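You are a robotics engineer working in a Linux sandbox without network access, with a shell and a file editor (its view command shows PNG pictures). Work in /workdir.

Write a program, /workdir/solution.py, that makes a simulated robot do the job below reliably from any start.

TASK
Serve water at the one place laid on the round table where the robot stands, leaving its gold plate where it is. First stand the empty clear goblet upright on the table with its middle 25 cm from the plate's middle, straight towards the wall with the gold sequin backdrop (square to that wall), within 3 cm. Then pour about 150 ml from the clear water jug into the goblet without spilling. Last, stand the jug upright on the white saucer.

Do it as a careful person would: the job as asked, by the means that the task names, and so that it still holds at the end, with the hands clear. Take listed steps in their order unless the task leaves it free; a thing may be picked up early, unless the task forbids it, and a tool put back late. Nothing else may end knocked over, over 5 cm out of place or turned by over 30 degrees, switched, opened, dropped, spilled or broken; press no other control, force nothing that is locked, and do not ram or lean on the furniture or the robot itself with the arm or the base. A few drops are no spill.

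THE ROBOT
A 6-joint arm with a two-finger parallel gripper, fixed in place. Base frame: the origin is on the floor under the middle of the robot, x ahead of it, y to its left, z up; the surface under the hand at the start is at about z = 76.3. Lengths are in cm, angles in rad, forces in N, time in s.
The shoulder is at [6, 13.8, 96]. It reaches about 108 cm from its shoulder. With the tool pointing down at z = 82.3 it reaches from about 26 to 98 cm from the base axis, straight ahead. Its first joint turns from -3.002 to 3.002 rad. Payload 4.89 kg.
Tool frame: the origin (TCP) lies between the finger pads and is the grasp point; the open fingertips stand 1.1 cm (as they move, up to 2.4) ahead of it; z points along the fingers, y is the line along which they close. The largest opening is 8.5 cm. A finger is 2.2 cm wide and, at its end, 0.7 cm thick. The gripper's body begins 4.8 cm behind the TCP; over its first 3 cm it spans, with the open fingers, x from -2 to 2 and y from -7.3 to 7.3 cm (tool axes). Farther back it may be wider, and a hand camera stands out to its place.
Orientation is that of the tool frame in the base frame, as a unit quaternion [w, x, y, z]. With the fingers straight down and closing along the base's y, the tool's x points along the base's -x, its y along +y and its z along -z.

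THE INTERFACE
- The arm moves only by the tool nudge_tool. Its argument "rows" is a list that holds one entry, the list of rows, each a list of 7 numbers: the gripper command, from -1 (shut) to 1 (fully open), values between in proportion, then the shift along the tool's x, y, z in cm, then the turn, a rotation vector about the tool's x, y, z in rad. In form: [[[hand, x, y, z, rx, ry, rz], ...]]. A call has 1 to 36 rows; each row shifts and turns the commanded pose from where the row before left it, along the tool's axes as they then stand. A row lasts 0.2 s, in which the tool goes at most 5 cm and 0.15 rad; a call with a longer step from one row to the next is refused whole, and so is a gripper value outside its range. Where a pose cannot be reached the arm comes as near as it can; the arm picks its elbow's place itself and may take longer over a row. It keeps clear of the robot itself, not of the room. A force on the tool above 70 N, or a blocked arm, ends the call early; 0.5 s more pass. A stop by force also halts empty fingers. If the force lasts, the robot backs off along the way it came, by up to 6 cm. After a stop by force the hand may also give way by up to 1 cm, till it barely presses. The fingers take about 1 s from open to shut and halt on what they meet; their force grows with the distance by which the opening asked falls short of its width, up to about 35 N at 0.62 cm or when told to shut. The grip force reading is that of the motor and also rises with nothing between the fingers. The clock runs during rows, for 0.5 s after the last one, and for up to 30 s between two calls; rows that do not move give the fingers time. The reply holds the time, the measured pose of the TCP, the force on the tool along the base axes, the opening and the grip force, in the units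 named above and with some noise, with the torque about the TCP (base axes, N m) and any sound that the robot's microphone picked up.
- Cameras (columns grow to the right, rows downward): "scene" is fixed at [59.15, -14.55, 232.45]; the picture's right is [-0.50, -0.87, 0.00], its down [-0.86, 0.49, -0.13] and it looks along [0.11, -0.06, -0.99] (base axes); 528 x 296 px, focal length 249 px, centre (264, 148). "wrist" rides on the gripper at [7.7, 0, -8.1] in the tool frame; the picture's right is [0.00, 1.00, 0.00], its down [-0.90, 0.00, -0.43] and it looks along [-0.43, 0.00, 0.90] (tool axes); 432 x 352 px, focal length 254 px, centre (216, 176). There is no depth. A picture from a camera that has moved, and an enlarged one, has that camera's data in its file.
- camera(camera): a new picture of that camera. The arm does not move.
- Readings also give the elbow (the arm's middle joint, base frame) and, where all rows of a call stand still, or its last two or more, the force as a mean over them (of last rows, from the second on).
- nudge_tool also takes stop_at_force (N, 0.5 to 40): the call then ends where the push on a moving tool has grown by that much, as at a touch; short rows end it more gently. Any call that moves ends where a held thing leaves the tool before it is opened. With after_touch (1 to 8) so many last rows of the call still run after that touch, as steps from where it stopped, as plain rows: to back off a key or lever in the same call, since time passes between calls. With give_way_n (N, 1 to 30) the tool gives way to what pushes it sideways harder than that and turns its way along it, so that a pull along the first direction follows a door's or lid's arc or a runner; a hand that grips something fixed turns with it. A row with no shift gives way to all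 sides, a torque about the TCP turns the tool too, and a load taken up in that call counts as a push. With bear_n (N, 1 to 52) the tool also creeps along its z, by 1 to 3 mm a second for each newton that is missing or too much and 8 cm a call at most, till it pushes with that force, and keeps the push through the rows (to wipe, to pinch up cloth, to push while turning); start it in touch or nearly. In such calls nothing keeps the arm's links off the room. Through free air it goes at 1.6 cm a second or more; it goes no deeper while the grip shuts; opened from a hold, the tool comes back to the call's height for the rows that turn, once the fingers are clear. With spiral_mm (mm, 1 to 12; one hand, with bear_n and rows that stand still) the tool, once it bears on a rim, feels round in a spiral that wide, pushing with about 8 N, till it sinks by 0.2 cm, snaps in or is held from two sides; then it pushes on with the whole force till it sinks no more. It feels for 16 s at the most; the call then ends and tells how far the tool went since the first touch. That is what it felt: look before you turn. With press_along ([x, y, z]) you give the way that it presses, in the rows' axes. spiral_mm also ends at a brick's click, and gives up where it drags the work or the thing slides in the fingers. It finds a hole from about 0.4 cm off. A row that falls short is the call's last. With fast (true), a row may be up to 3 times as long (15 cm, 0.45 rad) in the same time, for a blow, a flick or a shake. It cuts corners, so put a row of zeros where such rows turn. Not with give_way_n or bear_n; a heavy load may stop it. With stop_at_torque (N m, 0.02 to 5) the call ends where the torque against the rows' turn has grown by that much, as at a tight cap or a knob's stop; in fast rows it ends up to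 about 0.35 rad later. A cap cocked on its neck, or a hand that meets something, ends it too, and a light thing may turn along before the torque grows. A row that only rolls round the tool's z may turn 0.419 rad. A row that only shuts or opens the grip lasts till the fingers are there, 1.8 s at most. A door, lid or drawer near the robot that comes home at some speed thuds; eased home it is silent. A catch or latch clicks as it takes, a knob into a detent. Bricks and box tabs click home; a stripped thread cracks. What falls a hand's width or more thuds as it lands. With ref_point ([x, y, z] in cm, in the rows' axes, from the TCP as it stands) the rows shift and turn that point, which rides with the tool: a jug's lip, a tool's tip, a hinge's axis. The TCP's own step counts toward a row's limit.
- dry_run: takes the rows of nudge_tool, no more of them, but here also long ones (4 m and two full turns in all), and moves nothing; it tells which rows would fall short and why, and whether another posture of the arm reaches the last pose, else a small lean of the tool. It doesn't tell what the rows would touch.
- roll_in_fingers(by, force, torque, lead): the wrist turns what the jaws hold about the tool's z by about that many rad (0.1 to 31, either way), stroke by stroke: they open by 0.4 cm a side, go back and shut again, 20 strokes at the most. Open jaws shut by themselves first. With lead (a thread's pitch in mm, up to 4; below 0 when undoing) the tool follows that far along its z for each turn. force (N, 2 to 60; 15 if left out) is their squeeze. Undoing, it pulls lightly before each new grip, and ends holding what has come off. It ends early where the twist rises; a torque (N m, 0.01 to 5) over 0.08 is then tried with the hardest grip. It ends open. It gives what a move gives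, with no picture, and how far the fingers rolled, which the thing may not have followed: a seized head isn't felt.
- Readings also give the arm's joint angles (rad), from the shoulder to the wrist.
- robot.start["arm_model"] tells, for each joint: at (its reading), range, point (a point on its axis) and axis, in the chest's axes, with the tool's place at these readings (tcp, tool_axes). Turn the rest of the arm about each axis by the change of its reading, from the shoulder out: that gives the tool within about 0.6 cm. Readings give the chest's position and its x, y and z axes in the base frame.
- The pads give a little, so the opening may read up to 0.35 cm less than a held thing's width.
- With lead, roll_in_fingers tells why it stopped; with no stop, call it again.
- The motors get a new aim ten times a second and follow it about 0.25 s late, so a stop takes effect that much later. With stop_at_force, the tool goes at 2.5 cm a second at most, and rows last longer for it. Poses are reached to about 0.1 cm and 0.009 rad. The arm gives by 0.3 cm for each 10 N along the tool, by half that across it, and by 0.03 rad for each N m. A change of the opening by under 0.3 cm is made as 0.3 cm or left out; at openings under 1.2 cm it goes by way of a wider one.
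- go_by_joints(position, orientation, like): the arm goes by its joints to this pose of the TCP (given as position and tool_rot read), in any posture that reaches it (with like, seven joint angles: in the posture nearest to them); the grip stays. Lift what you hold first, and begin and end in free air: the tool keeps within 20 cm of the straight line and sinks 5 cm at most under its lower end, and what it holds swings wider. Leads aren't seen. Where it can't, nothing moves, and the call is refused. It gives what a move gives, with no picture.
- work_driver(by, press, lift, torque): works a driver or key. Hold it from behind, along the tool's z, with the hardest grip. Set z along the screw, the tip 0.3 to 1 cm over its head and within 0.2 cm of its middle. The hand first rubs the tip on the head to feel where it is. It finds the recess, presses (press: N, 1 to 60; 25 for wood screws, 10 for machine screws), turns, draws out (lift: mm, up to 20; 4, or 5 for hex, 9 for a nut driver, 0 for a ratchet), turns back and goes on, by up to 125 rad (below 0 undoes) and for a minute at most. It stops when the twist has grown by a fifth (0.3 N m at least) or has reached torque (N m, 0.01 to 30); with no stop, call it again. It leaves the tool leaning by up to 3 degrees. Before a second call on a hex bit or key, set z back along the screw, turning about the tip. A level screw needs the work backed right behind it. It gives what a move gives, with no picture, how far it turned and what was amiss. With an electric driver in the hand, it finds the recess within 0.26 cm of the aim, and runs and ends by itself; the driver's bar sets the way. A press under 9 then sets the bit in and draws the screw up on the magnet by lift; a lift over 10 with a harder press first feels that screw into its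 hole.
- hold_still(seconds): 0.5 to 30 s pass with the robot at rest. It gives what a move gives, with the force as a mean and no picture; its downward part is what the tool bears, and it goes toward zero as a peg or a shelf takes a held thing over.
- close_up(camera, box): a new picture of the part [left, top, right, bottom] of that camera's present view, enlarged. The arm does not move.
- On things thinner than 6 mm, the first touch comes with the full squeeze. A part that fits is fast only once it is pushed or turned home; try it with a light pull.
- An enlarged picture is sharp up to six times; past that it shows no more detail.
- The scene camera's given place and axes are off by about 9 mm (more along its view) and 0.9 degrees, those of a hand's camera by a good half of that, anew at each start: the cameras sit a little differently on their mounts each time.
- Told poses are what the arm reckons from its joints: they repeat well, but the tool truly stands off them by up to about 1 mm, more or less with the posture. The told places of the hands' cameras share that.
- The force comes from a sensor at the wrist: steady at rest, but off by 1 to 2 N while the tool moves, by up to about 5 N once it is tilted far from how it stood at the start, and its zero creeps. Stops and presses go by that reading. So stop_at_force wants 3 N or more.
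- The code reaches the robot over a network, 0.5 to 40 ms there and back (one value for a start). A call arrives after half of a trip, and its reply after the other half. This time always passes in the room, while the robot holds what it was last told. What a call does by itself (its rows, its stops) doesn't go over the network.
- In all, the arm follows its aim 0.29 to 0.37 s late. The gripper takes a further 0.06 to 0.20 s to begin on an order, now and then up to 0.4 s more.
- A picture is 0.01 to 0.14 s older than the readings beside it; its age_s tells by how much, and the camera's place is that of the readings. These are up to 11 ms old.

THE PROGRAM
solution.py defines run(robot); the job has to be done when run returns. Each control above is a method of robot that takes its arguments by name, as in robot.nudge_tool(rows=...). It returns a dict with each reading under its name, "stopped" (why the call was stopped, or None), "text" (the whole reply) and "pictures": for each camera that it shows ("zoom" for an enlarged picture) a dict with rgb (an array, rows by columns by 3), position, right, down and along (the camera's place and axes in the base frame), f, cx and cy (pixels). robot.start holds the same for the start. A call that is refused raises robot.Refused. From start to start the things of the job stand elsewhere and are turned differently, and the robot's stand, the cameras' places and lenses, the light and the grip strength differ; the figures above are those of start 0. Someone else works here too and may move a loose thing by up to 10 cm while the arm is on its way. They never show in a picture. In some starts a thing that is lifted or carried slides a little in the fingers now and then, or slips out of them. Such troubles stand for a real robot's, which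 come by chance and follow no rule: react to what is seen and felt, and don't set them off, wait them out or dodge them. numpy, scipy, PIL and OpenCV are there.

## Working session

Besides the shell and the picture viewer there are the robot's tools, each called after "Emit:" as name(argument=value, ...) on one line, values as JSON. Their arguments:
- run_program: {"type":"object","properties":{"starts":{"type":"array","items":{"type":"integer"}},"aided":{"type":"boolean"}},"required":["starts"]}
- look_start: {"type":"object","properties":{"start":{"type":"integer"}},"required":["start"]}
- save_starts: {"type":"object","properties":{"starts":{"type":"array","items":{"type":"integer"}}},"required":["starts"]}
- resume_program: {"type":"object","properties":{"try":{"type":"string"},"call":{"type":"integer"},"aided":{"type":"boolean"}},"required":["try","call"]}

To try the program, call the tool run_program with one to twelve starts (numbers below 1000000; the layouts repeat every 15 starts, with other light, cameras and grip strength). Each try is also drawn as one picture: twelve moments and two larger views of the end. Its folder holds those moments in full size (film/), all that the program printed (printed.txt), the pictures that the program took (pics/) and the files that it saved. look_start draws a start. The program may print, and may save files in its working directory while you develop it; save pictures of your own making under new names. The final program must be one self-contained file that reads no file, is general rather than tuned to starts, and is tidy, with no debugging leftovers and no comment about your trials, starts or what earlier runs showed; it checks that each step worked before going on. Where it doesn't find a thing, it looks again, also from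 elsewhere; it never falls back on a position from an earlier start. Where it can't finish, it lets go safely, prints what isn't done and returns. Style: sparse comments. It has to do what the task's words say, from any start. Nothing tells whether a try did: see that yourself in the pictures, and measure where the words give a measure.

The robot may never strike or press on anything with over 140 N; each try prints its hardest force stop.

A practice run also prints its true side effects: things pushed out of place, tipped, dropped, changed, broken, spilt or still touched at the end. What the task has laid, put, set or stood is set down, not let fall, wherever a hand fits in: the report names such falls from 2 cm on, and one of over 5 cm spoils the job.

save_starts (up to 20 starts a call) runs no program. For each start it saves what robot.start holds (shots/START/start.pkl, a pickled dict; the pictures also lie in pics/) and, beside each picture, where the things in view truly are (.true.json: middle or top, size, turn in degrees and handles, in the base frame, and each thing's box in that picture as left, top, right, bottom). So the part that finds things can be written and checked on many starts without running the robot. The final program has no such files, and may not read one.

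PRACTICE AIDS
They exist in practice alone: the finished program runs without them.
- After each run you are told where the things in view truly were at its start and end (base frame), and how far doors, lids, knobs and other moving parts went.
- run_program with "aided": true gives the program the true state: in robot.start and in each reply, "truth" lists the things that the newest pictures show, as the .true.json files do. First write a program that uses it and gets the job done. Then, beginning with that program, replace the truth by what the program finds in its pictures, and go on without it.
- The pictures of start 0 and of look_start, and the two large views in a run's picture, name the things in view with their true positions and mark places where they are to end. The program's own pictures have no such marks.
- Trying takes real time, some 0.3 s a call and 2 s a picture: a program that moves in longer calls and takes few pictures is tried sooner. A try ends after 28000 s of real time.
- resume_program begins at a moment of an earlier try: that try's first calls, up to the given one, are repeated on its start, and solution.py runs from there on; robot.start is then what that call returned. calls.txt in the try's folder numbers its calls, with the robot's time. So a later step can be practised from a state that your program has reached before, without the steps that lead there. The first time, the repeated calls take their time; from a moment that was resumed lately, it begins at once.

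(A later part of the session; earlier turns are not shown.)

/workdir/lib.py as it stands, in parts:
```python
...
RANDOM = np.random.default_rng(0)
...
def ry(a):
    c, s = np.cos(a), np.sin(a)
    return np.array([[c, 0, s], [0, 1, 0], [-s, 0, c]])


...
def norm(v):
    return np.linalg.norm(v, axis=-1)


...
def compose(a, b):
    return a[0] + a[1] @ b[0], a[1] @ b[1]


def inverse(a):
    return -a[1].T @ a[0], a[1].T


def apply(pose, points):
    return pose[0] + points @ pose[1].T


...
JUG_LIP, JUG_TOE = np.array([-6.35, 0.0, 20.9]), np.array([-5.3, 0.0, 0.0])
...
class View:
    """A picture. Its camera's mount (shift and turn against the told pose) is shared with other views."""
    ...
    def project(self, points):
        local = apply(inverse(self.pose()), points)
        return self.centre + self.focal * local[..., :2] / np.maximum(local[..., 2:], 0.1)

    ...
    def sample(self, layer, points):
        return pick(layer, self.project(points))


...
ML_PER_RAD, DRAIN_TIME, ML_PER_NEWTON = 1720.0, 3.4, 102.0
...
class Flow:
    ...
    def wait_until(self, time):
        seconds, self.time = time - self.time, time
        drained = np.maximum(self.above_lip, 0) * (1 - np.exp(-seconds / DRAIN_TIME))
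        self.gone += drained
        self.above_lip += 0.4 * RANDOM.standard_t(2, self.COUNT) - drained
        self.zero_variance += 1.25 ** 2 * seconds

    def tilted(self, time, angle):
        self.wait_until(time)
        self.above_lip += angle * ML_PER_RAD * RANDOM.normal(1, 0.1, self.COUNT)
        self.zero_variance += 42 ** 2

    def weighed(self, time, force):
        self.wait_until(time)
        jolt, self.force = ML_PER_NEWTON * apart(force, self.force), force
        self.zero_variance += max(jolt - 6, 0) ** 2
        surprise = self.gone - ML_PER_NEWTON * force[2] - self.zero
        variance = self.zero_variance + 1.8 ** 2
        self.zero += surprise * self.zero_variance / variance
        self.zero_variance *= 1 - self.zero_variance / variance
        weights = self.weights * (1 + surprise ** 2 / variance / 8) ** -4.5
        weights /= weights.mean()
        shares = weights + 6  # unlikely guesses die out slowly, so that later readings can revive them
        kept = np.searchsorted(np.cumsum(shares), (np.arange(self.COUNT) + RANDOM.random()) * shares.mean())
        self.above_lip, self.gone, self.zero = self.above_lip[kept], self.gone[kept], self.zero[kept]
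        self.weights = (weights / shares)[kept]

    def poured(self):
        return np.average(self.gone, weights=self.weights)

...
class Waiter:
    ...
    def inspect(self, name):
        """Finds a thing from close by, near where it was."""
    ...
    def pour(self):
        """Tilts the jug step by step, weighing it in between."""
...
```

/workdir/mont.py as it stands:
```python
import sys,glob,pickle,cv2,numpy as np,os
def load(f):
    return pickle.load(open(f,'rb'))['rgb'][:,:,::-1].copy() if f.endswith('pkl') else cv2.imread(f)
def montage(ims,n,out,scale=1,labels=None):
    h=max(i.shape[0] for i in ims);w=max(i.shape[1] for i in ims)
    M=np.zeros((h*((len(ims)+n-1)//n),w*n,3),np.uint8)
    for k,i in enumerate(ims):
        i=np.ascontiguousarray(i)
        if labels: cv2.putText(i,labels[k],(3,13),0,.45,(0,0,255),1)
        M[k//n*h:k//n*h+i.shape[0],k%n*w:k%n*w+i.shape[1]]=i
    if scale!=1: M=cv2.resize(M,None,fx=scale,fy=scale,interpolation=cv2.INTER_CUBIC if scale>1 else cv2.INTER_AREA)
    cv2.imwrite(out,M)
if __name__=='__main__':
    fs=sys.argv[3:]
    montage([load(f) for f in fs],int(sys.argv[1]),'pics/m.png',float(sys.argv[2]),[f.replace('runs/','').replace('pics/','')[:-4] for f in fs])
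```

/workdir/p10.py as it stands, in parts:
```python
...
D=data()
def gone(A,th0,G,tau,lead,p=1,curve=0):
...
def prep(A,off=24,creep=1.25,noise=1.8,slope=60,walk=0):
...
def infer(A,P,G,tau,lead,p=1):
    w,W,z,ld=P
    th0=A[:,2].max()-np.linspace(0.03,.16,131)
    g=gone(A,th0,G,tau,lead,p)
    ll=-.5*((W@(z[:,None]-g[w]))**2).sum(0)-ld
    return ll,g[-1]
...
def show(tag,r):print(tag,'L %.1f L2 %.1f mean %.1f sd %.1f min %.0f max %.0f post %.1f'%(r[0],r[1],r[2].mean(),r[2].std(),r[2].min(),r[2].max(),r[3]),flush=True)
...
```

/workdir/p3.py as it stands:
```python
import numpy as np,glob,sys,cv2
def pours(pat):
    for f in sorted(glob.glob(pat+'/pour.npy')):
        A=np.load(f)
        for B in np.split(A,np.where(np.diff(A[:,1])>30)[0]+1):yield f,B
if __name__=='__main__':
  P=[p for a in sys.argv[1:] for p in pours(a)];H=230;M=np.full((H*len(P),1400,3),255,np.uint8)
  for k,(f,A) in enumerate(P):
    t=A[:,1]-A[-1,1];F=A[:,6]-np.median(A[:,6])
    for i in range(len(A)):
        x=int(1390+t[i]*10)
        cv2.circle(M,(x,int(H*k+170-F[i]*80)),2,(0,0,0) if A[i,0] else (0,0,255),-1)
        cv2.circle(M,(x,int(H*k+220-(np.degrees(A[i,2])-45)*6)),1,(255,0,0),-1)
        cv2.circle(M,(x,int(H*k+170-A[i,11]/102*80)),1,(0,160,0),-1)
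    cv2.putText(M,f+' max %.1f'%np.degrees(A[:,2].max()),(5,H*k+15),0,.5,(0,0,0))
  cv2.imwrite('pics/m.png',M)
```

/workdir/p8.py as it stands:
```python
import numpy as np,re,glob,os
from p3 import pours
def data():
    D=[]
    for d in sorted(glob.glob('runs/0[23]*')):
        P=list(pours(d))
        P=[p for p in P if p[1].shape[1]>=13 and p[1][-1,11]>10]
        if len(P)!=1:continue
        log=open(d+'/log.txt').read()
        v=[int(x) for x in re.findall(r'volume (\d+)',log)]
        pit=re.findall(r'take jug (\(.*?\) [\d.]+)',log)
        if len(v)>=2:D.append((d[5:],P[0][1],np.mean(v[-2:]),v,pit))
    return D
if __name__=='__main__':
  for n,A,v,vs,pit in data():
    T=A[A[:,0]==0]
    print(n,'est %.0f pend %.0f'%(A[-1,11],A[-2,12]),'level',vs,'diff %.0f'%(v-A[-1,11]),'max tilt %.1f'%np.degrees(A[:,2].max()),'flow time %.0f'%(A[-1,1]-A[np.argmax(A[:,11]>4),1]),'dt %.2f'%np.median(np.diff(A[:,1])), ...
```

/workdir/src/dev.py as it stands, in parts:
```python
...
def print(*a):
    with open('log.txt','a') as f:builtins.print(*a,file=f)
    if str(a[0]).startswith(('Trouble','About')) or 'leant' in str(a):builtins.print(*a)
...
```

View /workdir/pics/m.png

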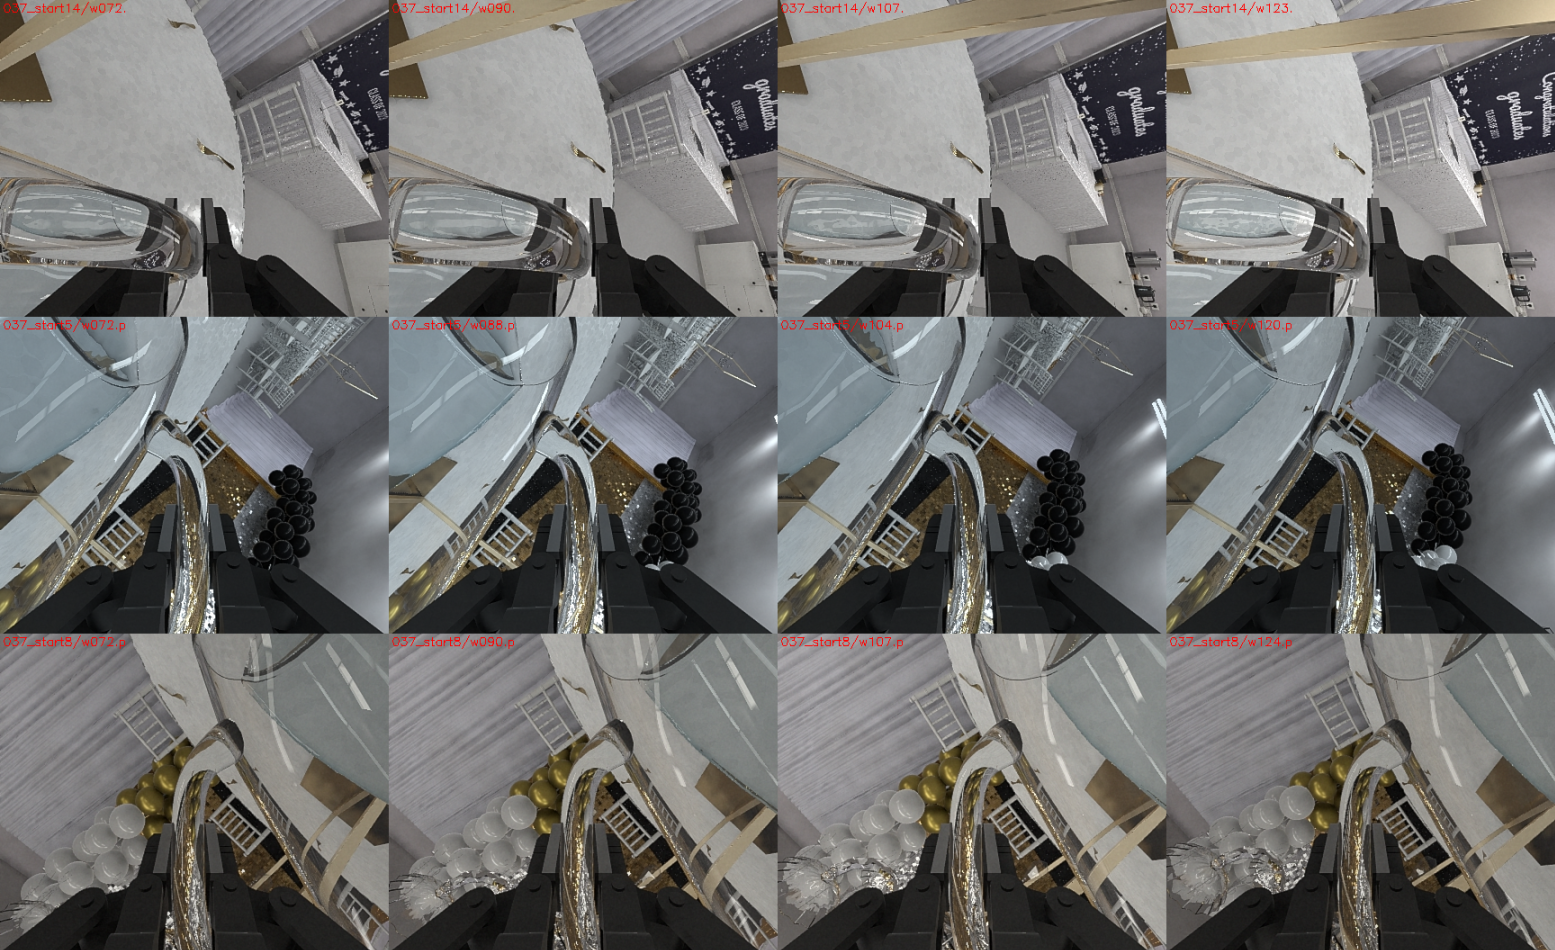

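```bash
cd /workdir && python3 - <<'E'
import glob,re,os
from mont import *
ims=[];lab=[]
for d in sorted(glob.glob('runs/037_*')):
    A=np.load(d+'/pour.npy');i=np.where(A[:,0]==0)[0]
    row=[]
    for a,b in zip(i[:-1],i[1:]):
        if b>a+2 and os.path.exists(d+'/w%03d.png'%(a+1)):
            p,q=[cv2.GaussianBlur(np.float32(cv2.imread(d+'/w%03d.png'%k)),(0,0),1) for k in (a+1,b-1)]
            row.append((np.uint8(np.clip(128+12*(q-p),0,255)),'%s %d..%d'%(d[9:],A[a+1,11],A[b-1,11])))
    row=row[-5:]
    ims+=[r[0] for r in row];lab+=[r[1] for r in row]
montage(ims,5,'pics/m.png',.75,lab)
E
```

```text
(no output)
```

View /workdir/pics/m.png

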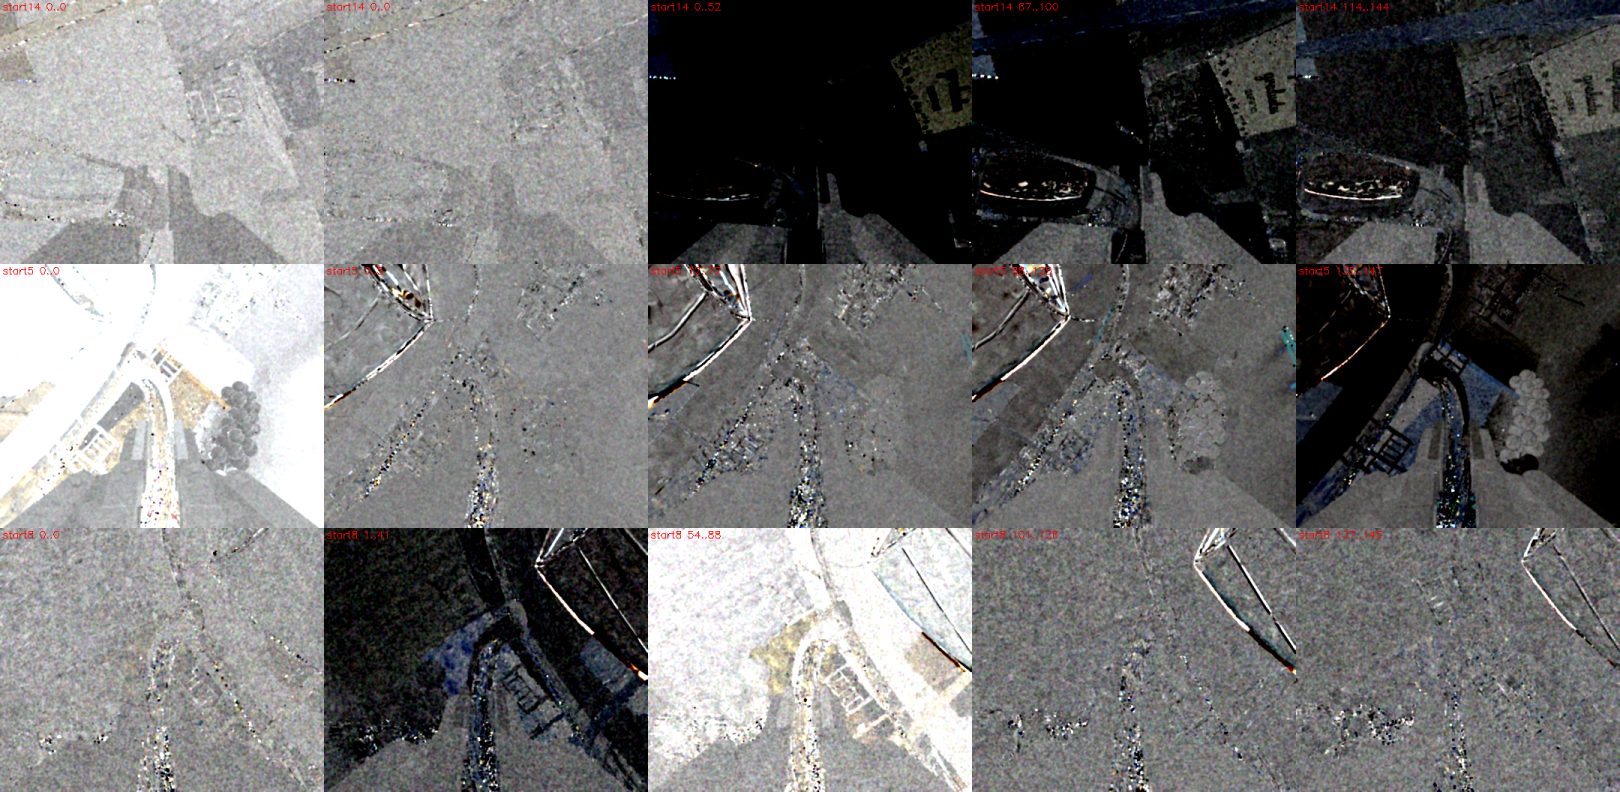

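```bash
cd /workdir && cat > p11.py <<'E'
from p10 import *
for n,A,v,_,pit in D[-13:]:
    ll,g=infer(A,prep(A,slope=130),1620,3.5,.15);th0=(A[:,2].max()-np.linspace(0.03,.16,131))[ll.argmax()]
    g=gone(A,np.array([th0]),1620,3.5,.15)[:,0]
    X=A[:,4:10]*[102,102,102,1000,1000,1000];st=np.cumsum(A[:,0]==0)
    out=[]
    for lag in (1,3):
        ok=(A[lag:,0]==1)&(A[:-lag,0]==1)&(st[lag:]==st[:-lag])
        dX=(X[lag:]-X[:-lag])[ok];dg=(g[lag:]-g[:-lag])[ok]
        s=dg@dX/(dg@dg);r=dX-np.outer(dg,s);k=np.linalg.norm(r[:,:3],axis=1)<12;C=np.cov(r[k].T)
        out+=[np.sqrt(np.diag(C)).round(1)]
    s2=s.copy();s2[:3]=0,0,1;s2[5]=0
    print(n,s,*out,'sd z %.1f all %.1f'%(C[2,2]**.5,(s2@np.linalg.solve(C,s2))**-.5),pit[-1])
print(A[-20:,4:10]*1000)
E
python3 p11.py
```

```text
033_start9 [-0.05  0.01  0.99 -0.22  0.1  -0.05] [ 2.1  2.2  2.6 19.3 12.1 20.5] [ 3.8  3.7  4.3 19.8 11.8 19.8] sd z 4.3 all 4.1 (1, 0) 0.8
036_start1 [ 0.16  0.04  1.02 -0.2   0.01 -0.19] [ 2.8  2.6  2.5 14.2 27.8 23.2] [ 3.2  3.2  3.1 13.4 26.8 22.5] sd z 3.1 all 2.8 (-1, 0) 0.8
036_start11 [-0.21 -0.38  1.07  0.22  0.23  0.19] [ 2.6  3.   3.3 19.  24.2 23.9] [ 3.9  3.7  4.3 20.3 22.5 22.3] sd z 4.3 all 3.8 (-1, 0) 0.8
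036_start13 [ 0.11  0.02  0.86 -0.2  -0.21  0.4 ] [ 2.4  2.6  2.6 26.1 15.6 25.2] [ 3.4  3.3  3.6 23.3 18.2 24.6] sd z 3.6 all 3.5 (1, 0) 0.8
036_start14 [ 0.18 -0.15  0.95 -0.29 -0.27  0.67] [ 2.8  2.2  2.4 16.2 24.5 22.2] [ 3.8  3.   4.  14.1 23.3 24.4] sd z 4.0 all 3.6 (1, 0) 0.8
036_start4 [ 0.09  0.06  0.99 -0.24 -0.06  0.06] [ 2.5  2.6  2.2 20.1 24.1 27.5] [ 2.9  2.6  2.9 21.5 21.4 30.3] sd z 2.9 all 2.8 (-1, 0) 0.8
036_start5 [0.08 0.01 1.17 0.1  0.26 0.4 ] [ 2.2  2.   2.2 12.1 27.9 21.3] [ 3.2  3.5  3.2 12.2 26.  21.5] sd z 3.2 all 3.1 (-1, 0) 0.8
036_start6 [-0.13  0.06  1.07  0.13  0.2   0.14] [ 2.7  2.6  3.2 22.8 23.7 36.3] [ 3.4  3.7  3.7 23.2 25.2 39.5] sd z 3.7 all 3.4 (-1, 3) 0.8
036_start7 [ 0.01  0.01  1.02  0.18  0.88 -0.22] [ 1.8  1.9  2.  15.2 23.4 20.3] [ 2.3  2.4  2.3 12.1 25.  19.4] sd z 2.3 all 2.2 (-1, 0) 0.8
036_start8 [ 0.54 -0.17  0.75 -0.19  0.09 -0.64] [ 1.8  2.8  2.3 18.  21.2 18.1] [ 3.   3.5  3.4 11.8 16.4 16.9] sd z 3.4 all 2.9 (1, 0) 0.8
037_start14 [ 0.06  0.12  1.22 -0.02 -0.26  0.43] [ 2.4  2.6  2.3 24.9 12.6 20.8] [ 3.4  4.4  3.2 26.9 13.1 23.7] sd z 3.2 all 3.0 (1, 0) 0.6
037_start5 [-0.04  0.07  1.09 -0.18 -0.28 -0.03] [ 2.1  2.2  2.4 15.5 22.5 21.4] [ 2.8  3.8  3.3 12.5 19.7 18. ] sd z 3.3 all 2.9 (-1, 3) 0.8
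037_start8 [-0.23  0.11  1.01 -0.45 -0.31  0.33] [ 2.   1.9  1.9 16.1 16.9 17.4] [ 2.9  2.9  2.9 14.9 16.1 16.4] sd z 2.9 all 2.5 (1, 3) 0.6
[[  2070.   1240. -15830.   -440.   -310.   -330.]
 [  2050.   1230. -15780.   -430.   -320.   -320.]
 [  2050.   1220. -15750.   -440.   -310.   -340.]
 [  2040.   1230. -15720.   -440.   -300.   -320.]
 [  2030.   1220. -15710.   -430.   -310.   -310.]
 [  2010.   1220. -15680.   -440.   -310.   -330.]
 [  1600.   1500. -15900.   -450.   -360.   -320.]
 [  1590.   1490. -15910.   -440.   -350.   -330.]
 [  1590.   1500. -15860.   -460.   -360.   -330.]
 [  1570.   1510. -15810.   -470.   -380.   -310.]
 [  1550.   1500. -15790.   -470.   -370.   -320.]
 [  1580.   1510. -15730.   -460.   -360.   -320.]
 [  1550.   1540. -15730.   -470.   -380.   -310.]
 [  1560.   1510. -15690.   -480.   -380.   -320.]
 [  1550.   1490. -15690.   -460.   -350.   -320.]
 [  1900.    800. -15300.   -390.   -310.   -290.]
 [  1860.    850. -15030.   -380.   -310.   -270.]
 [  1880.    870. -14960.   -380.   -300.   -310.]
 [  1200.   1100. -14600.   -430.   -260.   -240.]
 [  1800.    500. -13700.   -680.     10.   -200.]]
```

```bash
cd /workdir && cat > p12.py <<'E'
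import numpy as np,inspect,lib,sys
from p8 import data
from multiprocessing import Pool
D=data();src=inspect.getsource(lib.Flow)
def replay(c):
    G,tau,subs=c;s=src.replace('30000','8000')
    for a,b in subs:assert a in s;s=s.replace(a,b)
    ns=dict(vars(lib),ML_PER_RAD=G,DRAIN_TIME=tau);exec(s,ns);R=[]
    for n,A,v,_,_ in D:
        f=ns['Flow'](A[0,1]-1)
        for k,a in enumerate(A[:-1]):
            if a[0]:f.weighed(a[1],a[4:7])
            else:f.tilted(a[1],a[2]-A[k-1,2] if k else 0)
        R.append(v-f.poured())
    R=np.array(R);return '%s mean %.1f sd %.1f'%(c,R.mean(),R.std())+str(np.sort(R)[[0,1,2,-3,-2,-1]].round())
g=lambda x:('normal(1, 0.1,','normal(1, %s,'%x)
t=lambda x:('0.4 * RANDOM','%s * RANDOM'%x)
if __name__=='__main__':
  with Pool() as p:
    for r in p.imap(replay,[(1720,3.4,[]),(1630,3.5,[]),(1630,3.5,[g(.05)]),(1630,3.5,[g(.05),t(.15)]),(1630,3.5,[g(.03),t(.05)]),(1630,3.2,[g(.05),t(.15)]),(1630,3.9,[g(.05),t(.15)]),(1630,3.5,[g(.05),t(.15),('jolt - 6','jolt - 12')])]):print(r,flush=True)
E
time python3 p12.py
```

```text
(1720, 3.4, []) mean -0.6 sd 11.1[-27. -18. -17.  20.  26.  32.]
(1630, 3.5, []) mean 2.7 sd 10.8[-22. -13. -13.  24.  28.  34.]
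(1630, 3.5, [('normal(1, 0.1,', 'normal(1, 0.05,')]) mean 2.4 sd 10.8[-23. -16. -12.  23.  30.  35.]
(1630, 3.5, [('normal(1, 0.1,', 'normal(1, 0.05,'), ('0.4 * RANDOM', '0.15 * RANDOM')]) mean 2.1 sd 10.7[-22. -17. -12.  23.  31.  32.]
(1630, 3.5, [('normal(1, 0.1,', 'normal(1, 0.03,'), ('0.4 * RANDOM', '0.05 * RANDOM')]) mean 1.8 sd 10.9[-23. -18. -14.  23.  30.  32.]
(1630, 3.2, [('normal(1, 0.1,', 'normal(1, 0.05,'), ('0.4 * RANDOM', '0.15 * RANDOM')]) mean 1.4 sd 10.8[-24. -17. -14.  23.  30.  32.]
(1630, 3.9, [('normal(1, 0.1,', 'normal(1, 0.05,'), ('0.4 * RANDOM', '0.15 * RANDOM')]) mean 2.9 sd 10.9[-22. -16. -12.  23.  31.  34.]
(1630, 3.5, [('normal(1, 0.1,', 'normal(1, 0.05,'), ('0.4 * RANDOM', '0.15 * RANDOM'), ('jolt - 6', 'jolt - 12')]) mean 1.9 sd 10.9[-23. -17. -14.  25.  32.  32.]
real	0m9.325s
user	0m18.271s
sys	0m0.068s
```

```bash
cd /workdir && cat src/c_plan.py src/f_outline.py
```

```text
# ---------------------------------------------------------------- planning

CARRY_TILT, READY_TILT, FULL_TILT = 0.7, 0.8, 1.5


def room_gap(balls, things):
    points = balls[:, :3]
    gaps = [np.full(len(balls), np.inf)]
    for name, place in things.items():
        gaps += [cylinder_gap(points, place, *size) for size in BULK[name]]
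        if name == "stand":
            corners = apply(standing(place), FRAME_CORNERS)
            gaps += [segment_gap(points, a, b) - 1.3 for a, b in zip(corners, corners[1:])]
        if name == "jug":
            gaps.append(segment_gap(points, *apply(standing(place), np.array([[7, 0, 7], [8.4, 0, 16.6]]))) - 3)
    return (np.min(gaps, axis=0) - balls[:, 3]).min()


def clearance(q, things, load=np.zeros((0, 4))):
    if q is None:
        return -np.inf
    balls, own_gap, load_gap = arm_balls(q, load)
    table_gap = np.min(balls[len(load):, 2] - balls[len(load):, 3]) - TABLE
    return min(room_gap(balls, things), table_gap, load_gap) if own_gap > 0 else own_gap


def without(things, *names):
    return {name: place for name, place in things.items() if name not in names}


def between(a, b, step):
    count = int(np.ceil(norm((b - a) / step))) or 1
    return a + np.arange(1, count + 1)[:, None] / count * (b - a)


def along(way, step):
    return [state for a, b in zip(way, way[1:]) for state in between(a, b, step)]


def best_first(options):
    return sorted(options, key=lambda option: -option[0])


def first_found(results):
    return next(filter(None, results), None)


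def find_way(start, goal, free, low, high, step, tries, may_turn=lambda state: True):
    """Corners of a short free way through a box of states (RRT-connect), or None."""
    def open_way(a, b):
        return all(free(state) for state in RANDOM.permutation(between(a, b, step)))

    def grow(tree, aim, most):
        way = min(tree, key=lambda w: norm((w[-1] - aim) / step))
        last = None
        for state in between(way[-1], aim, step)[:most]:
            if not free(state):
                break
            if may_turn(state):
                last = state
        if last is None:
            return None
        tree.append(way + [last])
        return tree[-1]

    if open_way(start, goal):
        return [start, goal]
    trees = [[start]], [[goal]]
    for turn in range(tries):
        one = grow(trees[turn % 2], RANDOM.uniform(low, high), 12)
        other = one and grow(trees[1 - turn % 2], one[-1], None)
        if other and np.allclose(one[-1], other[-1]):
            way = (one + other[-2::-1])[::-1 if turn % 2 else 1]
            break
    else:
        return None
    for _ in range(3):
        way = [way[0], *filter(may_turn, along(way, 4 * step)[:-1]), way[-1]]
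        kept = [0]
        while kept[-1] < len(way) - 1:
            i = kept[-1]
            kept.append(next((j for j in range(len(way) - 1, i + 1, -1) if open_way(way[i], way[j])), i + 1))
        way = [way[i] for i in reversed(kept)]
    return way[::-1]


def backed_off(pose, distance):
    return pose[0] - distance * pose[1][:, 2], pose[1]


class Hold:
    """One way to hold a thing, and the ways along which it can then be carried.

    The grip is the tool's pose in the thing's frame. The thing's state is the place (x, y, z) of its pivot,
    its yaw and its tilt.
    """

    STEP = np.array([2, 2, 2, 0.08, 0.08])

    def __init__(self, grip, flip, merit):
        self.planned = self.grip = grip
        self.flip, self.merit = flip, merit

    def pose(self, state):
        axes = rz(state[3]) @ ry(-state[4])
        return state[:3] - axes @ self.PIVOT, axes

    def state(self, pose):
        axes = pose[1]
        return np.array([*apply(pose, self.PIVOT), bearing(axes[:, 1]) - np.pi / 2, np.arctan2(axes[2, 0], axes[2, 2])])

    def tool(self, state):
        return compose(self.pose(state), self.grip)

    def held(self, tool):
        return compose(tool, inverse(self.grip))

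    def joints(self, state):
        return joints_for(self.tool(state), self.flip)

    def rising(self, place):
        return [self.state(standing(place, lift)) for lift in (0, 2.5)]

    def slide(self):
        """How far the thing has slid towards the fingertips."""
        return compose(inverse(self.grip), self.planned)[0][2]

    def load(self, distance=0.0):
        return moved_balls(inverse(backed_off(self.grip, distance)), self.BALLS)

    def gap(self, state, things, distance=0.0):
        """The room for the arm and the thing, with the hand that far from its grip."""
        joints = joints_for(backed_off(self.tool(state), distance), self.flip)
        return clearance(joints, without(things, self.NAME), self.load(distance))

    def standing_gap(self, place, things):
        """The room as the arm takes the thing from the place or leaves it there."""
        states = self.rising(place)
        things = without(things, "saucer") if place[3] else things
        least = min(self.gap(states[0], things, distance) for distance in np.linspace(0, self.APPROACH, 3))
        return least if least < 0 else min(least, *(self.gap(state, things) for state in states[::-2]))

    def turns_to(self, start, goal):
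        """The goal with its yaw counted so that the wrist gets there without passing a joint's end."""
        turn = wrap(goal[3] - start[3])
        for whole in (turn, turn - 2 * np.pi * np.sign(turn)):
            goal = np.array([*goal[:3], start[3] + whole, goal[4]])
            joints = [q for q in map(self.joints, np.linspace(start, goal, 14)) if q is not None]
            if len(joints) > 1 and np.abs(np.diff(joints, axis=0)).max() < 2.5:
                return goal
        return None

    def way(self, start, goal, things):
        def free(state):
            margin = min(3.0, *(gap + 0.2 * norm((state - end) / self.STEP) for end, gap in ends))
            return self.gap(state, things) > margin

        if self.joints(goal) is None:
            return None
        ends = [(state, self.gap(state, things) - 0.3) for state in (start, goal)]
        low = np.minimum(start, goal) - [20, 20, 0, 0.6, 0]
        high = np.maximum(start, goal) + [20, 20, 20, 0.6, 0]
        return find_way(start, goal, free, low, high, self.STEP, 500)

    def way_to_stand(self, start, place, things, least_room=0.2):
        """A way to just over the place, ending at the yaw that suits the arm best."""
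        options = []
        for yaw in start[3] + np.arange(-np.pi, np.pi, np.pi / 24):
            place = turned(place, yaw)
            room = self.standing_gap(place, things)
            fits = room > least_room and self.standing_gap(place, {}) > 1.5
            goal = self.turns_to(start, self.rising(place)[-1]) if fits else None
            if goal is not None:
                options.append((min(room, 3) - 0.6 * abs(goal[3] - start[3]), goal))
        return first_found(self.way(start, goal, things) for _, goal in best_first(options)[:8])


class BowlHold(Hold):
    """From the side, round the widest part of the goblet, so that it hangs from the fingers."""

    NAME, PIVOT, BALLS = "goblet", np.zeros(3), GOBLET_BALLS
    OPENING, WIDTHS, APPROACH = FULL_OPENING, (7.0, 8.2), 10.0

    def __init__(self, pitch, flip):
        super().__init__((BOWL_WIDEST * UP, pointing(0, pitch)), flip, -3 * pitch)


class RimHold(Hold):
    """From above, by the jug's wall. It serves to turn the jug, not to pour."""

    NAME, PIVOT, BALLS = "jug", np.zeros(3), JUG_BALLS
    OPENING, WIDTHS, APPROACH = 3.0, (-0.5, 1.0), 6.0

    def __init__(self, around, pitch, roll, flip):
        axes = pointing(around + np.pi / 2, pitch) @ rz(roll)
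        super().__init__((np.array([*4.7 * heading(around), 19.3]), axes), flip, -3 * abs(pitch - np.pi / 2))


class HandleHold(Hold):
    """From one side of the jug, with a finger through its handle. The steeper, the firmer."""

    NAME, PIVOT, BALLS = "jug", JUG_LIP, JUG_BALLS
    OPENING, WIDTHS, APPROACH = 3.6, (1.0, 3.0), 8.0

    def __init__(self, side, pitch, roll, flip):
        axes = ry(HANDLE_SLOPE) @ pointing(side * np.pi / 2, pitch) @ rz(roll)
        depth, merit = (0.8, 5 * pitch) if pitch < 0.85 else (0.5, 2.0)
        super().__init__((HANDLE_GRIP + depth * axes[:, 2], axes), flip, merit)

    def rising(self, place):
        """Upright, the jug would lever the fingers open: it is rolled onto its toe and carried leaning."""
        toe = apply(standing(place), JUG_TOE)
        states = []
        for tilt, lift in [(tilt, 0) for tilt in np.linspace(0, CARRY_TILT - 0.1, 6)] + [(CARRY_TILT, 5)]:
            axes = rz(place[2]) @ ry(-tilt)
            states.append(self.state((toe + lift * UP - axes @ JUG_TOE, axes)))
        return states


def handle_holds():
    return [HandleHold(*way) for way in product((1, -1), (0.6, 0.7, 0.8, 0.9), (0, np.pi), (1, -1))]


def plan_moving(name, goal, things):
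    """The best hold for moving a thing to the goal, and the thing's place with the yaw that it is taken at."""
    place = things[name]
    if name == "jug":
        choices = [(hold, place, 0) for hold in handle_holds()]
    else:
        choices = [(BowlHold(pitch, flip), turned(place, bearing(place[:2] - SHOULDER[:2]) + turn), 0.5 * abs(turn))
                   for pitch in (0.25, 0.35) for flip in (-1, 1) for turn in np.arange(-1.6, 1.7, 0.2)]
    rooms = [hold.standing_gap(start, things) for hold, start, _ in choices]
    options = [(min(room, 3) + hold.merit - cost, hold, start)
               for room, (hold, start, cost) in zip(rooms, choices) if room > 0.3]
    for _, hold, start in best_first(options)[:8]:
        if hold.way_to_stand(hold.rising(start)[-1], goal, things):
            return hold, start
    raise Trouble(f"there is no way to move the {name}")


def pouring_state(goblet, yaw, tilt):
    height = GOBLET_HEIGHT + np.interp(tilt, [0.6, 1.05], [5.5, 2.8])
    return np.array([*over(goblet[:2] + 0.4 * heading(yaw), height), yaw, tilt])


def pouring_options(hold, start, things):
    """The states from which the jug can pour into the goblet, each with its merit."""
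    options = []
    for yaw in start[3] + np.arange(-np.pi, np.pi, 0.1):
        room = np.inf
        for tilt in np.linspace(FULL_TILT, READY_TILT, 5):
            if room > 0.5:
                room = min(room, hold.gap(pouring_state(things["goblet"], yaw, tilt), without(things, "goblet")))
        goal = hold.turns_to(start, pouring_state(things["goblet"], yaw, READY_TILT)) if room > 0.5 else None
        if goal is not None:
            options.append((min(room, 3) - 0.4 * abs(goal[3] - start[3]), goal))
    return options


def plan_pouring(things):
    """The best hold on the jug for pouring and then standing it on the saucer, or None."""
    options = []
    for hold in handle_holds():
        start = hold.rising(things["jug"])[-1]
        room = hold.standing_gap(things["jug"], things)
        if room > 0.3:
            options += [(merit + min(room, 3) + hold.merit, hold, start, goal)
                        for merit, goal in best_first(pouring_options(hold, start, things))[:2]]
    for _, hold, start, goal in best_first(options)[:12]:
        if hold.way(start, goal, things) and hold.way_to_stand(goal, seat(things["saucer"]), things):
            return hold
    return None


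def plan_turning(things):
    """A hold on the jug's rim, and a way to a place close by where its handle can be taken."""
    jug = things["jug"]
    holds = [RimHold(*way) for way in product((-2.2, -1.6, -1.0, 1.0, 1.6, 2.2), np.pi / 2 + np.arange(-0.6, 0.7, 0.3),
                                              (0, np.pi), (1, -1))]
    options = [(min(hold.standing_gap(jug, things), 3), hold) for hold in holds]
    holds = [hold for _, hold in best_first((room + hold.merit, hold) for room, hold in options if room > 0.3)]
    inwards, away = bearing(things["goblet"] - jug), bearing(jug[:2] - SHOULDER[:2])
    turns = sorted((wrap(away + aside - jug[2]) for aside in (-1.9, -1.4, 1.4, 1.9)), key=abs)
    for shift, turn in product((0, 4, 8, 12), turns):
        place = jug + [*shift * heading(inwards), turn, 0]
        handle_hold = plan_pouring({**things, "jug": place})
        if handle_hold and handle_hold.standing_gap(place, things) > 2:
            for hold in (hold for hold in holds if hold.standing_gap(place, things) > 1):
                way = hold.way(hold.rising(jug)[-1], hold.rising(place)[-1], things)
                if way:
                    return hold, way, place
    raise Trouble("the jug's handle can't be reached")


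# ---------------------------------------------------------------- outlines

def jug_rim():
    rim = ring(4.9, 20.9, 96)
    from_spout = np.arctan2(rim[:, 1], -rim[:, 0])
    rim[:, :2] *= 1 + 0.265 * np.exp(-(from_spout[:, None] / 0.35) ** 2)
    return rim


Outline = namedtuple("Outline", "curve kind contrast slack")
OUTLINES = {
    "plate": [Outline(ring(16.6, 1.6), "gold", 0.1, 0.08)],
    "saucer": [Outline(ring(7.47, 1.9), "edge", 0.05, 0.08), Outline(ring(3.27, 0.6, 30), "line", 0.02, 0.25)],
    "goblet": [Outline(ring(3.63, 14.75, 48), "line", 0.1, 0.08), Outline(ring(3.25, 0.15, 42), "line", 0.07, 0.1)],
    "jug": [Outline(jug_rim(), "line", 0.25, 0.06)]}


def across(curve):
    """Unit normals of a closed plane curve, pointing outwards."""
    along = np.roll(curve, -1, axis=0) - np.roll(curve, 1, axis=0)
    normals = along[:, ::-1] * [1, -1] / (norm(along)[:, None] + 1e-9)
    return normals * np.sign(np.sum(normals * (curve - curve.mean(axis=0))))


def layer_for(view, kind, scale):
    """The picture, reduced to what marks an outline of that kind."""
    if kind == "line":
        size = 2 * int(max(3, 0.4 * scale)) + 1
        return cv2.morphologyEx(view.light, cv2.MORPH_BLACKHAT, np.ones((size, size)))
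    return 0.2 * view.gold if kind == "gold" else view.light + 5 * np.minimum(view.warmth, 0.03)


def contours(view, outline, grid, step):
    """The clear contours on a level grid, as vectors at twice their normal's angle."""
    scale = view.scale(grid.mean(axis=(0, 1)))
    layer = cv2.GaussianBlur(layer_for(view, outline.kind, scale), (0, 0), max(0.5 * step * scale, 0.3))
    dy, dx = np.nan_to_num(np.gradient(view.sample(layer, grid)))
    tensor = cv2.GaussianBlur(np.dstack([dx * dx - dy * dy, 2 * dx * dy, dx * dx + dy * dy]), (0, 0), 1.0)
    return tensor[..., :2] / (tensor[..., 2:] + (0.15 * outline.contrast) ** 2)


def votes(view, name, centre, reach, step):
    """How well the thing's outlines match the view, for each place of a grid."""
    matches = []
    for outline in OUTLINES[name]:
        circle = ring(np.median(norm(outline.curve[:, :2])), 0, 360)[:, :2]
        cells = np.rint(circle / step).astype(int)
        pad = cells.max()
        grid = level_grid(centre, step * (round(reach / step) + pad), step, centre[3] + outline.curve[0, 2])
        field = contours(view, outline, grid, step)
        kernel = np.zeros((2 * pad + 1, 2 * pad + 1, 2))
        np.add.at(kernel, (cells[:, 1] + pad, cells[:, 0] + pad), heading(2 * bearing(circle.T)).T / len(circle))
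        matches.append(sum(cv2.filter2D(field[..., i], -1, kernel[..., i]) for i in (0, 1))[pad:-pad, pad:-pad])
    return np.average(matches, axis=0, weights=[len(outline.curve) for outline in OUTLINES[name]])
```

```bash
cd /workdir && cat src/h_eyes.py; sed -n 1,110p src/a_core.py
```

```text
# ---------------------------------------------------------------- keeping track of the things

MOUNT_DOUBT = {"wrist": [0.5] * 3 + [0.007] * 3, "scene": [0.6, 0.6, 1.0] + [0.012] * 3}
SURE_SUPPORT = {"plate": 0.5, "saucer": 0.65, "goblet": 0.5, "jug": 0.62}


class Eyes:
    """Finds the things, and learns from them how the two cameras sit on their mounts."""

    def __init__(self, robot):
        self.robot = robot
        self.mounts = {camera: np.zeros(6) for camera in MOUNT_DOUBT}
        self.error = {"wrist": 1.6, "scene": 9.0}
        self.first = {camera: View(robot.start["pictures"][camera], camera, self.mounts) for camera in MOUNT_DOUBT}
        self.things = {}
        self.records = []
        self.stand_views = []

    def picture(self, camera="wrist"):
        view = View(self.robot.camera(camera=camera)["pictures"][camera], camera, self.mounts)
        if "stand" in self.things and view.shows(over(self.things["stand"])):
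            self.stand_views.append(view)
        return view

    def enlarged(self, target, radius):
        """The scene camera's picture of a ball round the target."""
        scene = self.first["scene"]
        half = scene.size * min(1.15 * radius * scene.scale(target) / scene.size[1], 0.5)
        middle = np.clip(scene.project(target), half, scene.size - half)
        box = [float(edge) for edge in (*(middle - half), *(middle + half))]
        return View(self.robot.close_up(camera="scene", box=box)["pictures"]["zoom"], "scene", self.mounts)

    def both(self, target, radius):
        return [self.picture(), self.enlarged(target, radius)]

    def refit_stand(self, reach, turn):
        stand = self.things["stand"]
        if self.stand_views:
            yaws = stand[2] + np.linspace(-turn, turn, 13)
            match, place = match_stand(self.stand_views, stand, reach, reach / 12, yaws)
            if match > 0.3:
                self.things["stand"] = place

    def confirms(self, name, views):
        """Whether a view shows the thing where it is noted, if only in part."""
        known = self.things[name]
        points = apply(standing(known), outline_points(name))
        for view in views:
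            framed = view.shows(points).mean()
            if framed > 0.3:
                place, support, _ = sight(view, name, known)
                if support > SURE_SUPPORT[name] * framed and apart(place, known) < 0.6:
                    return True
        return False

    def held_pose(self, name, tool, grip):
        """The pose of a thing that may have turned or slid a little in the fingers, or None if it isn't seen."""
        def pose_of(values):
            return compose(compose(tool, (values[:3], rotation(values[3:]))), inverse(grip))

        values, doubt = np.zeros(6), np.array([0.4, 0.2, 0.9, 0.07, 0.1, 0.07])
        expected = apply(pose_of(values), outline_points(name))
        view = self.enlarged(expected.mean(axis=0), 14)
        for spread in (1, 0.3, 0.1):
            guesses = values + spread * doubt * RANDOM.normal(size=(1500, 6))
            darkness = line_darkness(view, name, map(pose_of, guesses))
            values = guesses[np.argmax(darkness * np.exp(-0.01 * norm(guesses / doubt) ** 2))]
        values, support, _ = fit_outlines(view, name, pose_of, np.zeros(6), 0.4 * doubt, 2.0, guess=values)
        surprise = norm(apply(pose_of(values), outline_points(name)) - expected).max()
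        return pose_of(values) if support > SURE_SUPPORT[name] * (0.95 + 0.1 * surprise) else None

    def find(self, name, views, near, reach, witnesses=1):
        """Looks for a thing within reach of a place. Notes its place if enough of the views show it."""
        step = 0.4 if name == "plate" else 0.2
        grid = level_grid(near, reach, step, 0)[..., :2]
        matches = [votes(view, name, near, reach, step) for view in views]
        errors = [self.error[view.camera] for view in views]
        total = sum(0.2 * match + cv2.dilate(match, np.ones((2 * int(error / step) + 1,) * 2))
                    for match, error in zip(matches, errors))
        candidates = []
        for peak in peaks(total, 3, int(3 / step)):
            seen = []
            for view, match, error in zip(views, matches, errors):
                spot = grid[next(peaks(match - (norm(grid - grid[peak]) > 1.5 * error), 1, 1))]
                place, support, sighting = sight(view, name, np.array([*spot, 0, near[3]]))
                if support > 0.8 * SURE_SUPPORT[name] and apart(place, spot) < 1.5:
                    seen.append((support, place, sighting))
            candidates.append(seen)
        seen = max(candidates, key=lambda seen: sum(entry[0] for entry in seen))
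        if len(seen) < witnesses or max(entry[0] for entry in seen) < SURE_SUPPORT[name]:
            return False
        place = max(seen, key=lambda entry: entry[0] / self.error[entry[2].view.camera])[1]
        self.note(name, place, [s for _, p, s in seen if abs(wrap(p[2] - place[2])) < 0.12])
        return True

    def note(self, name, place, sightings):
        def misfit(x):
            pose = standing(place + [*x * freedom(name), 0])
            return np.concatenate([s.misfit(pose) / self.error[s.view.camera] for s in sightings] + [x])

        place = self.things[name] = place + [*least_squares(misfit, np.zeros(3)).x * freedom(name), 0]
        error = min(self.error[sighting.view.camera] for sighting in sightings)
        latest = self.latest(name)
        if latest and apart(latest[1], place) < error and abs(wrap(latest[1][2] - place[2])) < 0.05:
            latest[2].extend(sightings)
        else:
            self.put(name, place, sightings)

    def latest(self, name):
        return first_found(record for record in reversed(self.records) if record[0] == name)

    def has_shown(self, camera, name):
        return any(sighting.view.camera == camera for sighting in self.latest(name)[2])

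    def put(self, name, place, sightings=()):
        self.things[name] = place
        self.records.append((name, place, list(sightings)))

    def calibrate(self, error):
        """Fits both mounts and the things' places to all sightings so far."""
        def settle(x):
            for values, new in zip(unknowns, np.split(start + x * doubt, cuts)):
                values[:] = new

        def misfit(x):
            settle(x)
            prior = np.concatenate([start[:12] / doubt[:12] + x[:12], 0.1 * x[12:]])
            return np.concatenate([0.4 * s.misfit(standing(place), most) for _, place, sightings in self.records
                                   for s in sightings] + [prior])

        unknowns = [*self.mounts.values()] + [place[:3] for _, place, _ in self.records]
        cuts = np.cumsum([len(values) for values in unknowns])
        doubt = np.concatenate([*MOUNT_DOUBT.values()] + [freedom(name) for name, _, _ in self.records])
        for most in (200, 2):
            start = np.concatenate(unknowns)
            settle(least_squares(misfit, np.zeros(len(start)), ftol=1e-4, max_nfev=25).x)
        self.things.update({name: place for name, place, _ in self.records})
        self.error.update({s.view.camera: error for _, _, sightings in self.records for s in sightings})


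"""Serve water: stand the goblet beyond the plate, pour 150 ml into it, stand the jug on the saucer.

Lengths are in cm, angles in rad, volumes in ml. A pose is a pair (position, rotation matrix).
The place of an upright thing is (x, y, yaw, height of its foot over the table).
"""
from collections import namedtuple
from itertools import chain, groupby, islice, product

import cv2
import numpy as np
from scipy.ndimage import gaussian_filter1d
from scipy.optimize import least_squares
from scipy.spatial.transform import Rotation

TABLE, TABLE_RADIUS = 76.3, 75.0
GOBLET_FROM_PLATE = 25.0
SERVING = 150.0
UP = np.array([0.0, 0.0, 1.0])
RANDOM = np.random.default_rng(0)


class Trouble(Exception):
    """A step did not work."""


# ---------------------------------------------------------------- geometry

def rx(a):
    c, s = np.cos(a), np.sin(a)
    return np.array([[1, 0, 0], [0, c, -s], [0, s, c]])


def ry(a):
    c, s = np.cos(a), np.sin(a)
    return np.array([[c, 0, s], [0, 1, 0], [-s, 0, c]])


def rz(a):
    c, s = np.cos(a), np.sin(a)
    return np.array([[c, -s, 0], [s, c, 0], [0, 0, 1]])


def rotation(vector):
    return Rotation.from_rotvec(vector).as_matrix()


def rotvec(matrix):
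    return Rotation.from_matrix(matrix).as_rotvec()


def wrap(angle):
    return (angle + np.pi) % (2 * np.pi) - np.pi


def norm(v):
    return np.linalg.norm(v, axis=-1)


def heading(angle):
    return np.array([np.cos(angle), np.sin(angle)])


def bearing(v):
    return np.arctan2(v[1], v[0])


def over(place, height=0.0):
    return np.array([place[0], place[1], TABLE + height])


def pointing(azimuth, pitch):
    """Tool orientation with z along the azimuth, pitched down, and the camera on top."""
    return rz(azimuth) @ ry(pitch) @ np.array([[0, 0, 1], [0, -1, 0], [1, 0, 0.0]])


def compose(a, b):
    return a[0] + a[1] @ b[0], a[1] @ b[1]


def inverse(a):
    return -a[1].T @ a[0], a[1].T


def apply(pose, points):
    return pose[0] + points @ pose[1].T


def standing(place, lift=0.0):
    return over(place, place[3] + lift), rz(place[2])


def turned(place, yaw):
    return np.array([*place[:2], yaw, place[3]])


def apart(a, b):
    return norm(a[:2] - b[:2])


def ring(radius, height, count=72):
    a = np.linspace(0, 2 * np.pi, count, endpoint=False)
    return np.column_stack([radius * np.cos(a), radius * np.sin(a), np.full(count, height)])


def segment_gap(points, a, b):
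    t = np.clip((points - a) @ (b - a) / ((b - a) @ (b - a)), 0, 1)
    return norm(points - a - t[:, None] * (b - a))


def cylinder_gap(points, place, radius, low, high):
```

```bash
cd /workdir && cat > w1.py <<'E'
import glob,os,pickle,sys
from lib import *
from mont import montage
from scipy.ndimage import gaussian_filter
np.set_printoptions(precision=2,suppress=True,linewidth=220)
def water_line(view,jug,show=None):
    z,level=np.meshgrid(np.arange(3,17,.25),np.arange(-2,1.5,.005))
    up=jug[1][2]
    x=(JUG_LIP@up+level-z*up[2])/up[0]
    r=np.interp(z,[1.8,5,8.5,12,16],[4.8,5.7,5.5,5.1,4.6])
    y=-np.sign(apply(inverse(jug),view.told[0])[1])*np.sqrt(np.maximum(r*r-x*x,0))
    P=apply(jug,np.dstack([x,y,z]))
    w=view.sample(view.warmth,P)
    edge=np.nan_to_num(gaussian_filter(w,(24,.7),order=(1,0),truncate=3))/.005
    if show is not None:
        im=show.copy()
        for p in view.project(P[::100]).reshape(-1,2):cv2.circle(im,tuple(np.int32(p)),0,(0,0,255))
        ims.append(im);ims.append(cv2.resize(cv2.cvtColor(np.uint8(np.clip(128+edge*500,0,255)),cv2.COLOR_GRAY2BGR),(432,352)))
    return edge.argmax(0)*.005,edge.max(0)
ims=[]
for d in sorted(glob.glob('runs/037_*')):
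    A=np.load(d+'/pour.npy');i=np.where(A[:,0]==0)[0]
    fs=sorted(glob.glob(d+'/v*watch_load*'));S=pickle.load(open(fs[-4],'rb'))
    W=pickle.load(open(sorted(glob.glob(d+'/v*wrist*'))[0],'rb'))
    cam=compose(inverse(W['tool']),View(W,'wrist',S['mounts']).told)
    print(d)
    for a,b in zip(i[:-1],i[1:]):
        if not os.path.exists(d+'/w%03d.png'%(a+1)):continue
        jug=(np.zeros(3),ry(-A[a,3]));c=compose(compose(jug,S['grip']),cam);L=[]
        for k in range(a+1,b):
            im=cv2.imread(d+'/w%03d.png'%k)
            v=View(dict(W,rgb=im[:,:,::-1],position=c[0],right=c[1][:,0],down=c[1][:,1],along=c[1][:,2]),'wrist',S['mounts'])
            L.append(water_line(v,jug,im if k==i[-4]+1 else None))
        ok=np.min([l[1] for l in L],0)>.07
        print(ok.sum(),'lvl %.2f'%(np.median(L[-1][0][ok])-2),np.array([175*np.median((L[0][0]-l[0])[ok]) for l in L]).round(1),'mad',175*np.median(np.abs((L[0][0]-L[-1][0])[ok]-np.median((L[0][0]-L[-1][0])[ok]))),(102*(A[a+1:b,6]-A[a+1,6])).round())
montage(ims,4,'pics/m.png',.9)
E
python3 w1.py 2>&1 | grep -v -i "warn\|ret"
```

```text
runs/037_start14
12 lvl 0.42 [ 0.   0.   0.   0.4 -0.9] mad 0.8749999999999813 [ 0.  0. -2. -3. -4.]
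11 lvl 0.81 [ 0.  -1.7 -0.9 -2.6  0. ] mad 0.8749999999999813 [ 0. -1.  1.  1.  1.]
8 lvl 1.01 [ 0.   0.  -0.4  0.   1.3] mad 0.8750000000000202 [ 0. -1. -2. -2. -2.]
5 lvl 1.27 [0.  0.9 0.  0.  0. ] mad 0.8749999999999813 [ 0. -2. -1.  1. -1.]
0 lvl nan [nan nan nan nan nan nan nan nan] mad nan [ 0. 10. 17. 24. 34. 34. 37. 36.]
0 lvl nan [nan nan nan nan nan nan nan nan] mad nan [ 0. 10. 16. 20. 27. 31. 34. 38.]
0 lvl nan [nan nan nan nan nan nan nan nan] mad nan [ 0.  8. 11. 19. 26. 31. 32. 31.]
0 lvl nan [nan] mad nan [0.]
runs/037_start5
34 lvl -0.11 [0. 0. 0. 0. 0.] mad 0.8749999999999813 [ 0. -2. -6. -6. -5.]
32 lvl 0.32 [ 0.   0.   0.  -0.9 -0.9] mad 0.8749999999999813 [ 0.  0.  3.  0. -2.]
34 lvl 0.74 [0. 0. 0. 0. 0.] mad 0.8749999999999813 [ 0.  0.  2. -1.  1.]
32 lvl 1.04 [ 0.   0.4  0.9 -2.2  5.7  7.   6.6  7.4] mad 3.937499999999994 [ 0.  3.  5. 10.  8.  9. 10.  8.]
31 lvl 1.08 [ 0.  12.3  9.6 33.2 28.  29.8 33.2 34.1] mad 1.7500000000000404 [ 0. 10. 22. 30. 34. 36. 41. 42.]
30 lvl 1.15 [ 0.  -6.6 13.6 11.8 23.2 25.4 23.6 25.4] mad 3.937499999999994 [ 0. 10. 18. 28. 30. 33. 34. 37.]
29 lvl 1.24 [ 0.   3.5  4.4 11.4] mad 4.374999999999984 [0. 4. 1. 8.]
runs/037_start8
38 lvl -0.27 [ 0.  -1.7 -0.9 -0.9 -0.9] mad 1.3124999999999916 [ 0. -2. -3. -5. -8.]
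36 lvl 0.13 [0. 0. 0. 0. 0.] mad 1.7500000000000016 [0. 0. 1. 3. 5.]
33 lvl 0.56 [0.  0.  0.  0.9 0.9] mad 0.8749999999999813 [ 0. -2.  0.  0.  2.]
35 lvl 0.99 [0.  0.9 0.  0.  0.9] mad 0.8749999999999813 [0. 1. 4. 3. 4.]
33 lvl 1.10 [ 0.  19.2 14.9 26.3 31.5 30.6 33.2 35.9] mad 4.374999999999984 [ 0.  8. 12. 17. 24. 27. 27. 27.]
28 lvl 1.23 [ 0.  -7.   7.4  6.1  6.1 13.6 12.3 13.1] mad 2.6250000000000218 [ 0. 11. 19. 24. 28. 31. 32. 35.]
4 lvl 1.32 [ 0.   2.2  0.9  7.9  9.2 10.9 10.9 10.9] mad 0.8750000000000202 [ 0.  5. 10. 12. 18. 18. 22. 22.]
9 lvl 1.38 [0.  0.9] mad 0.8749999999999813 [0. 7.]
```

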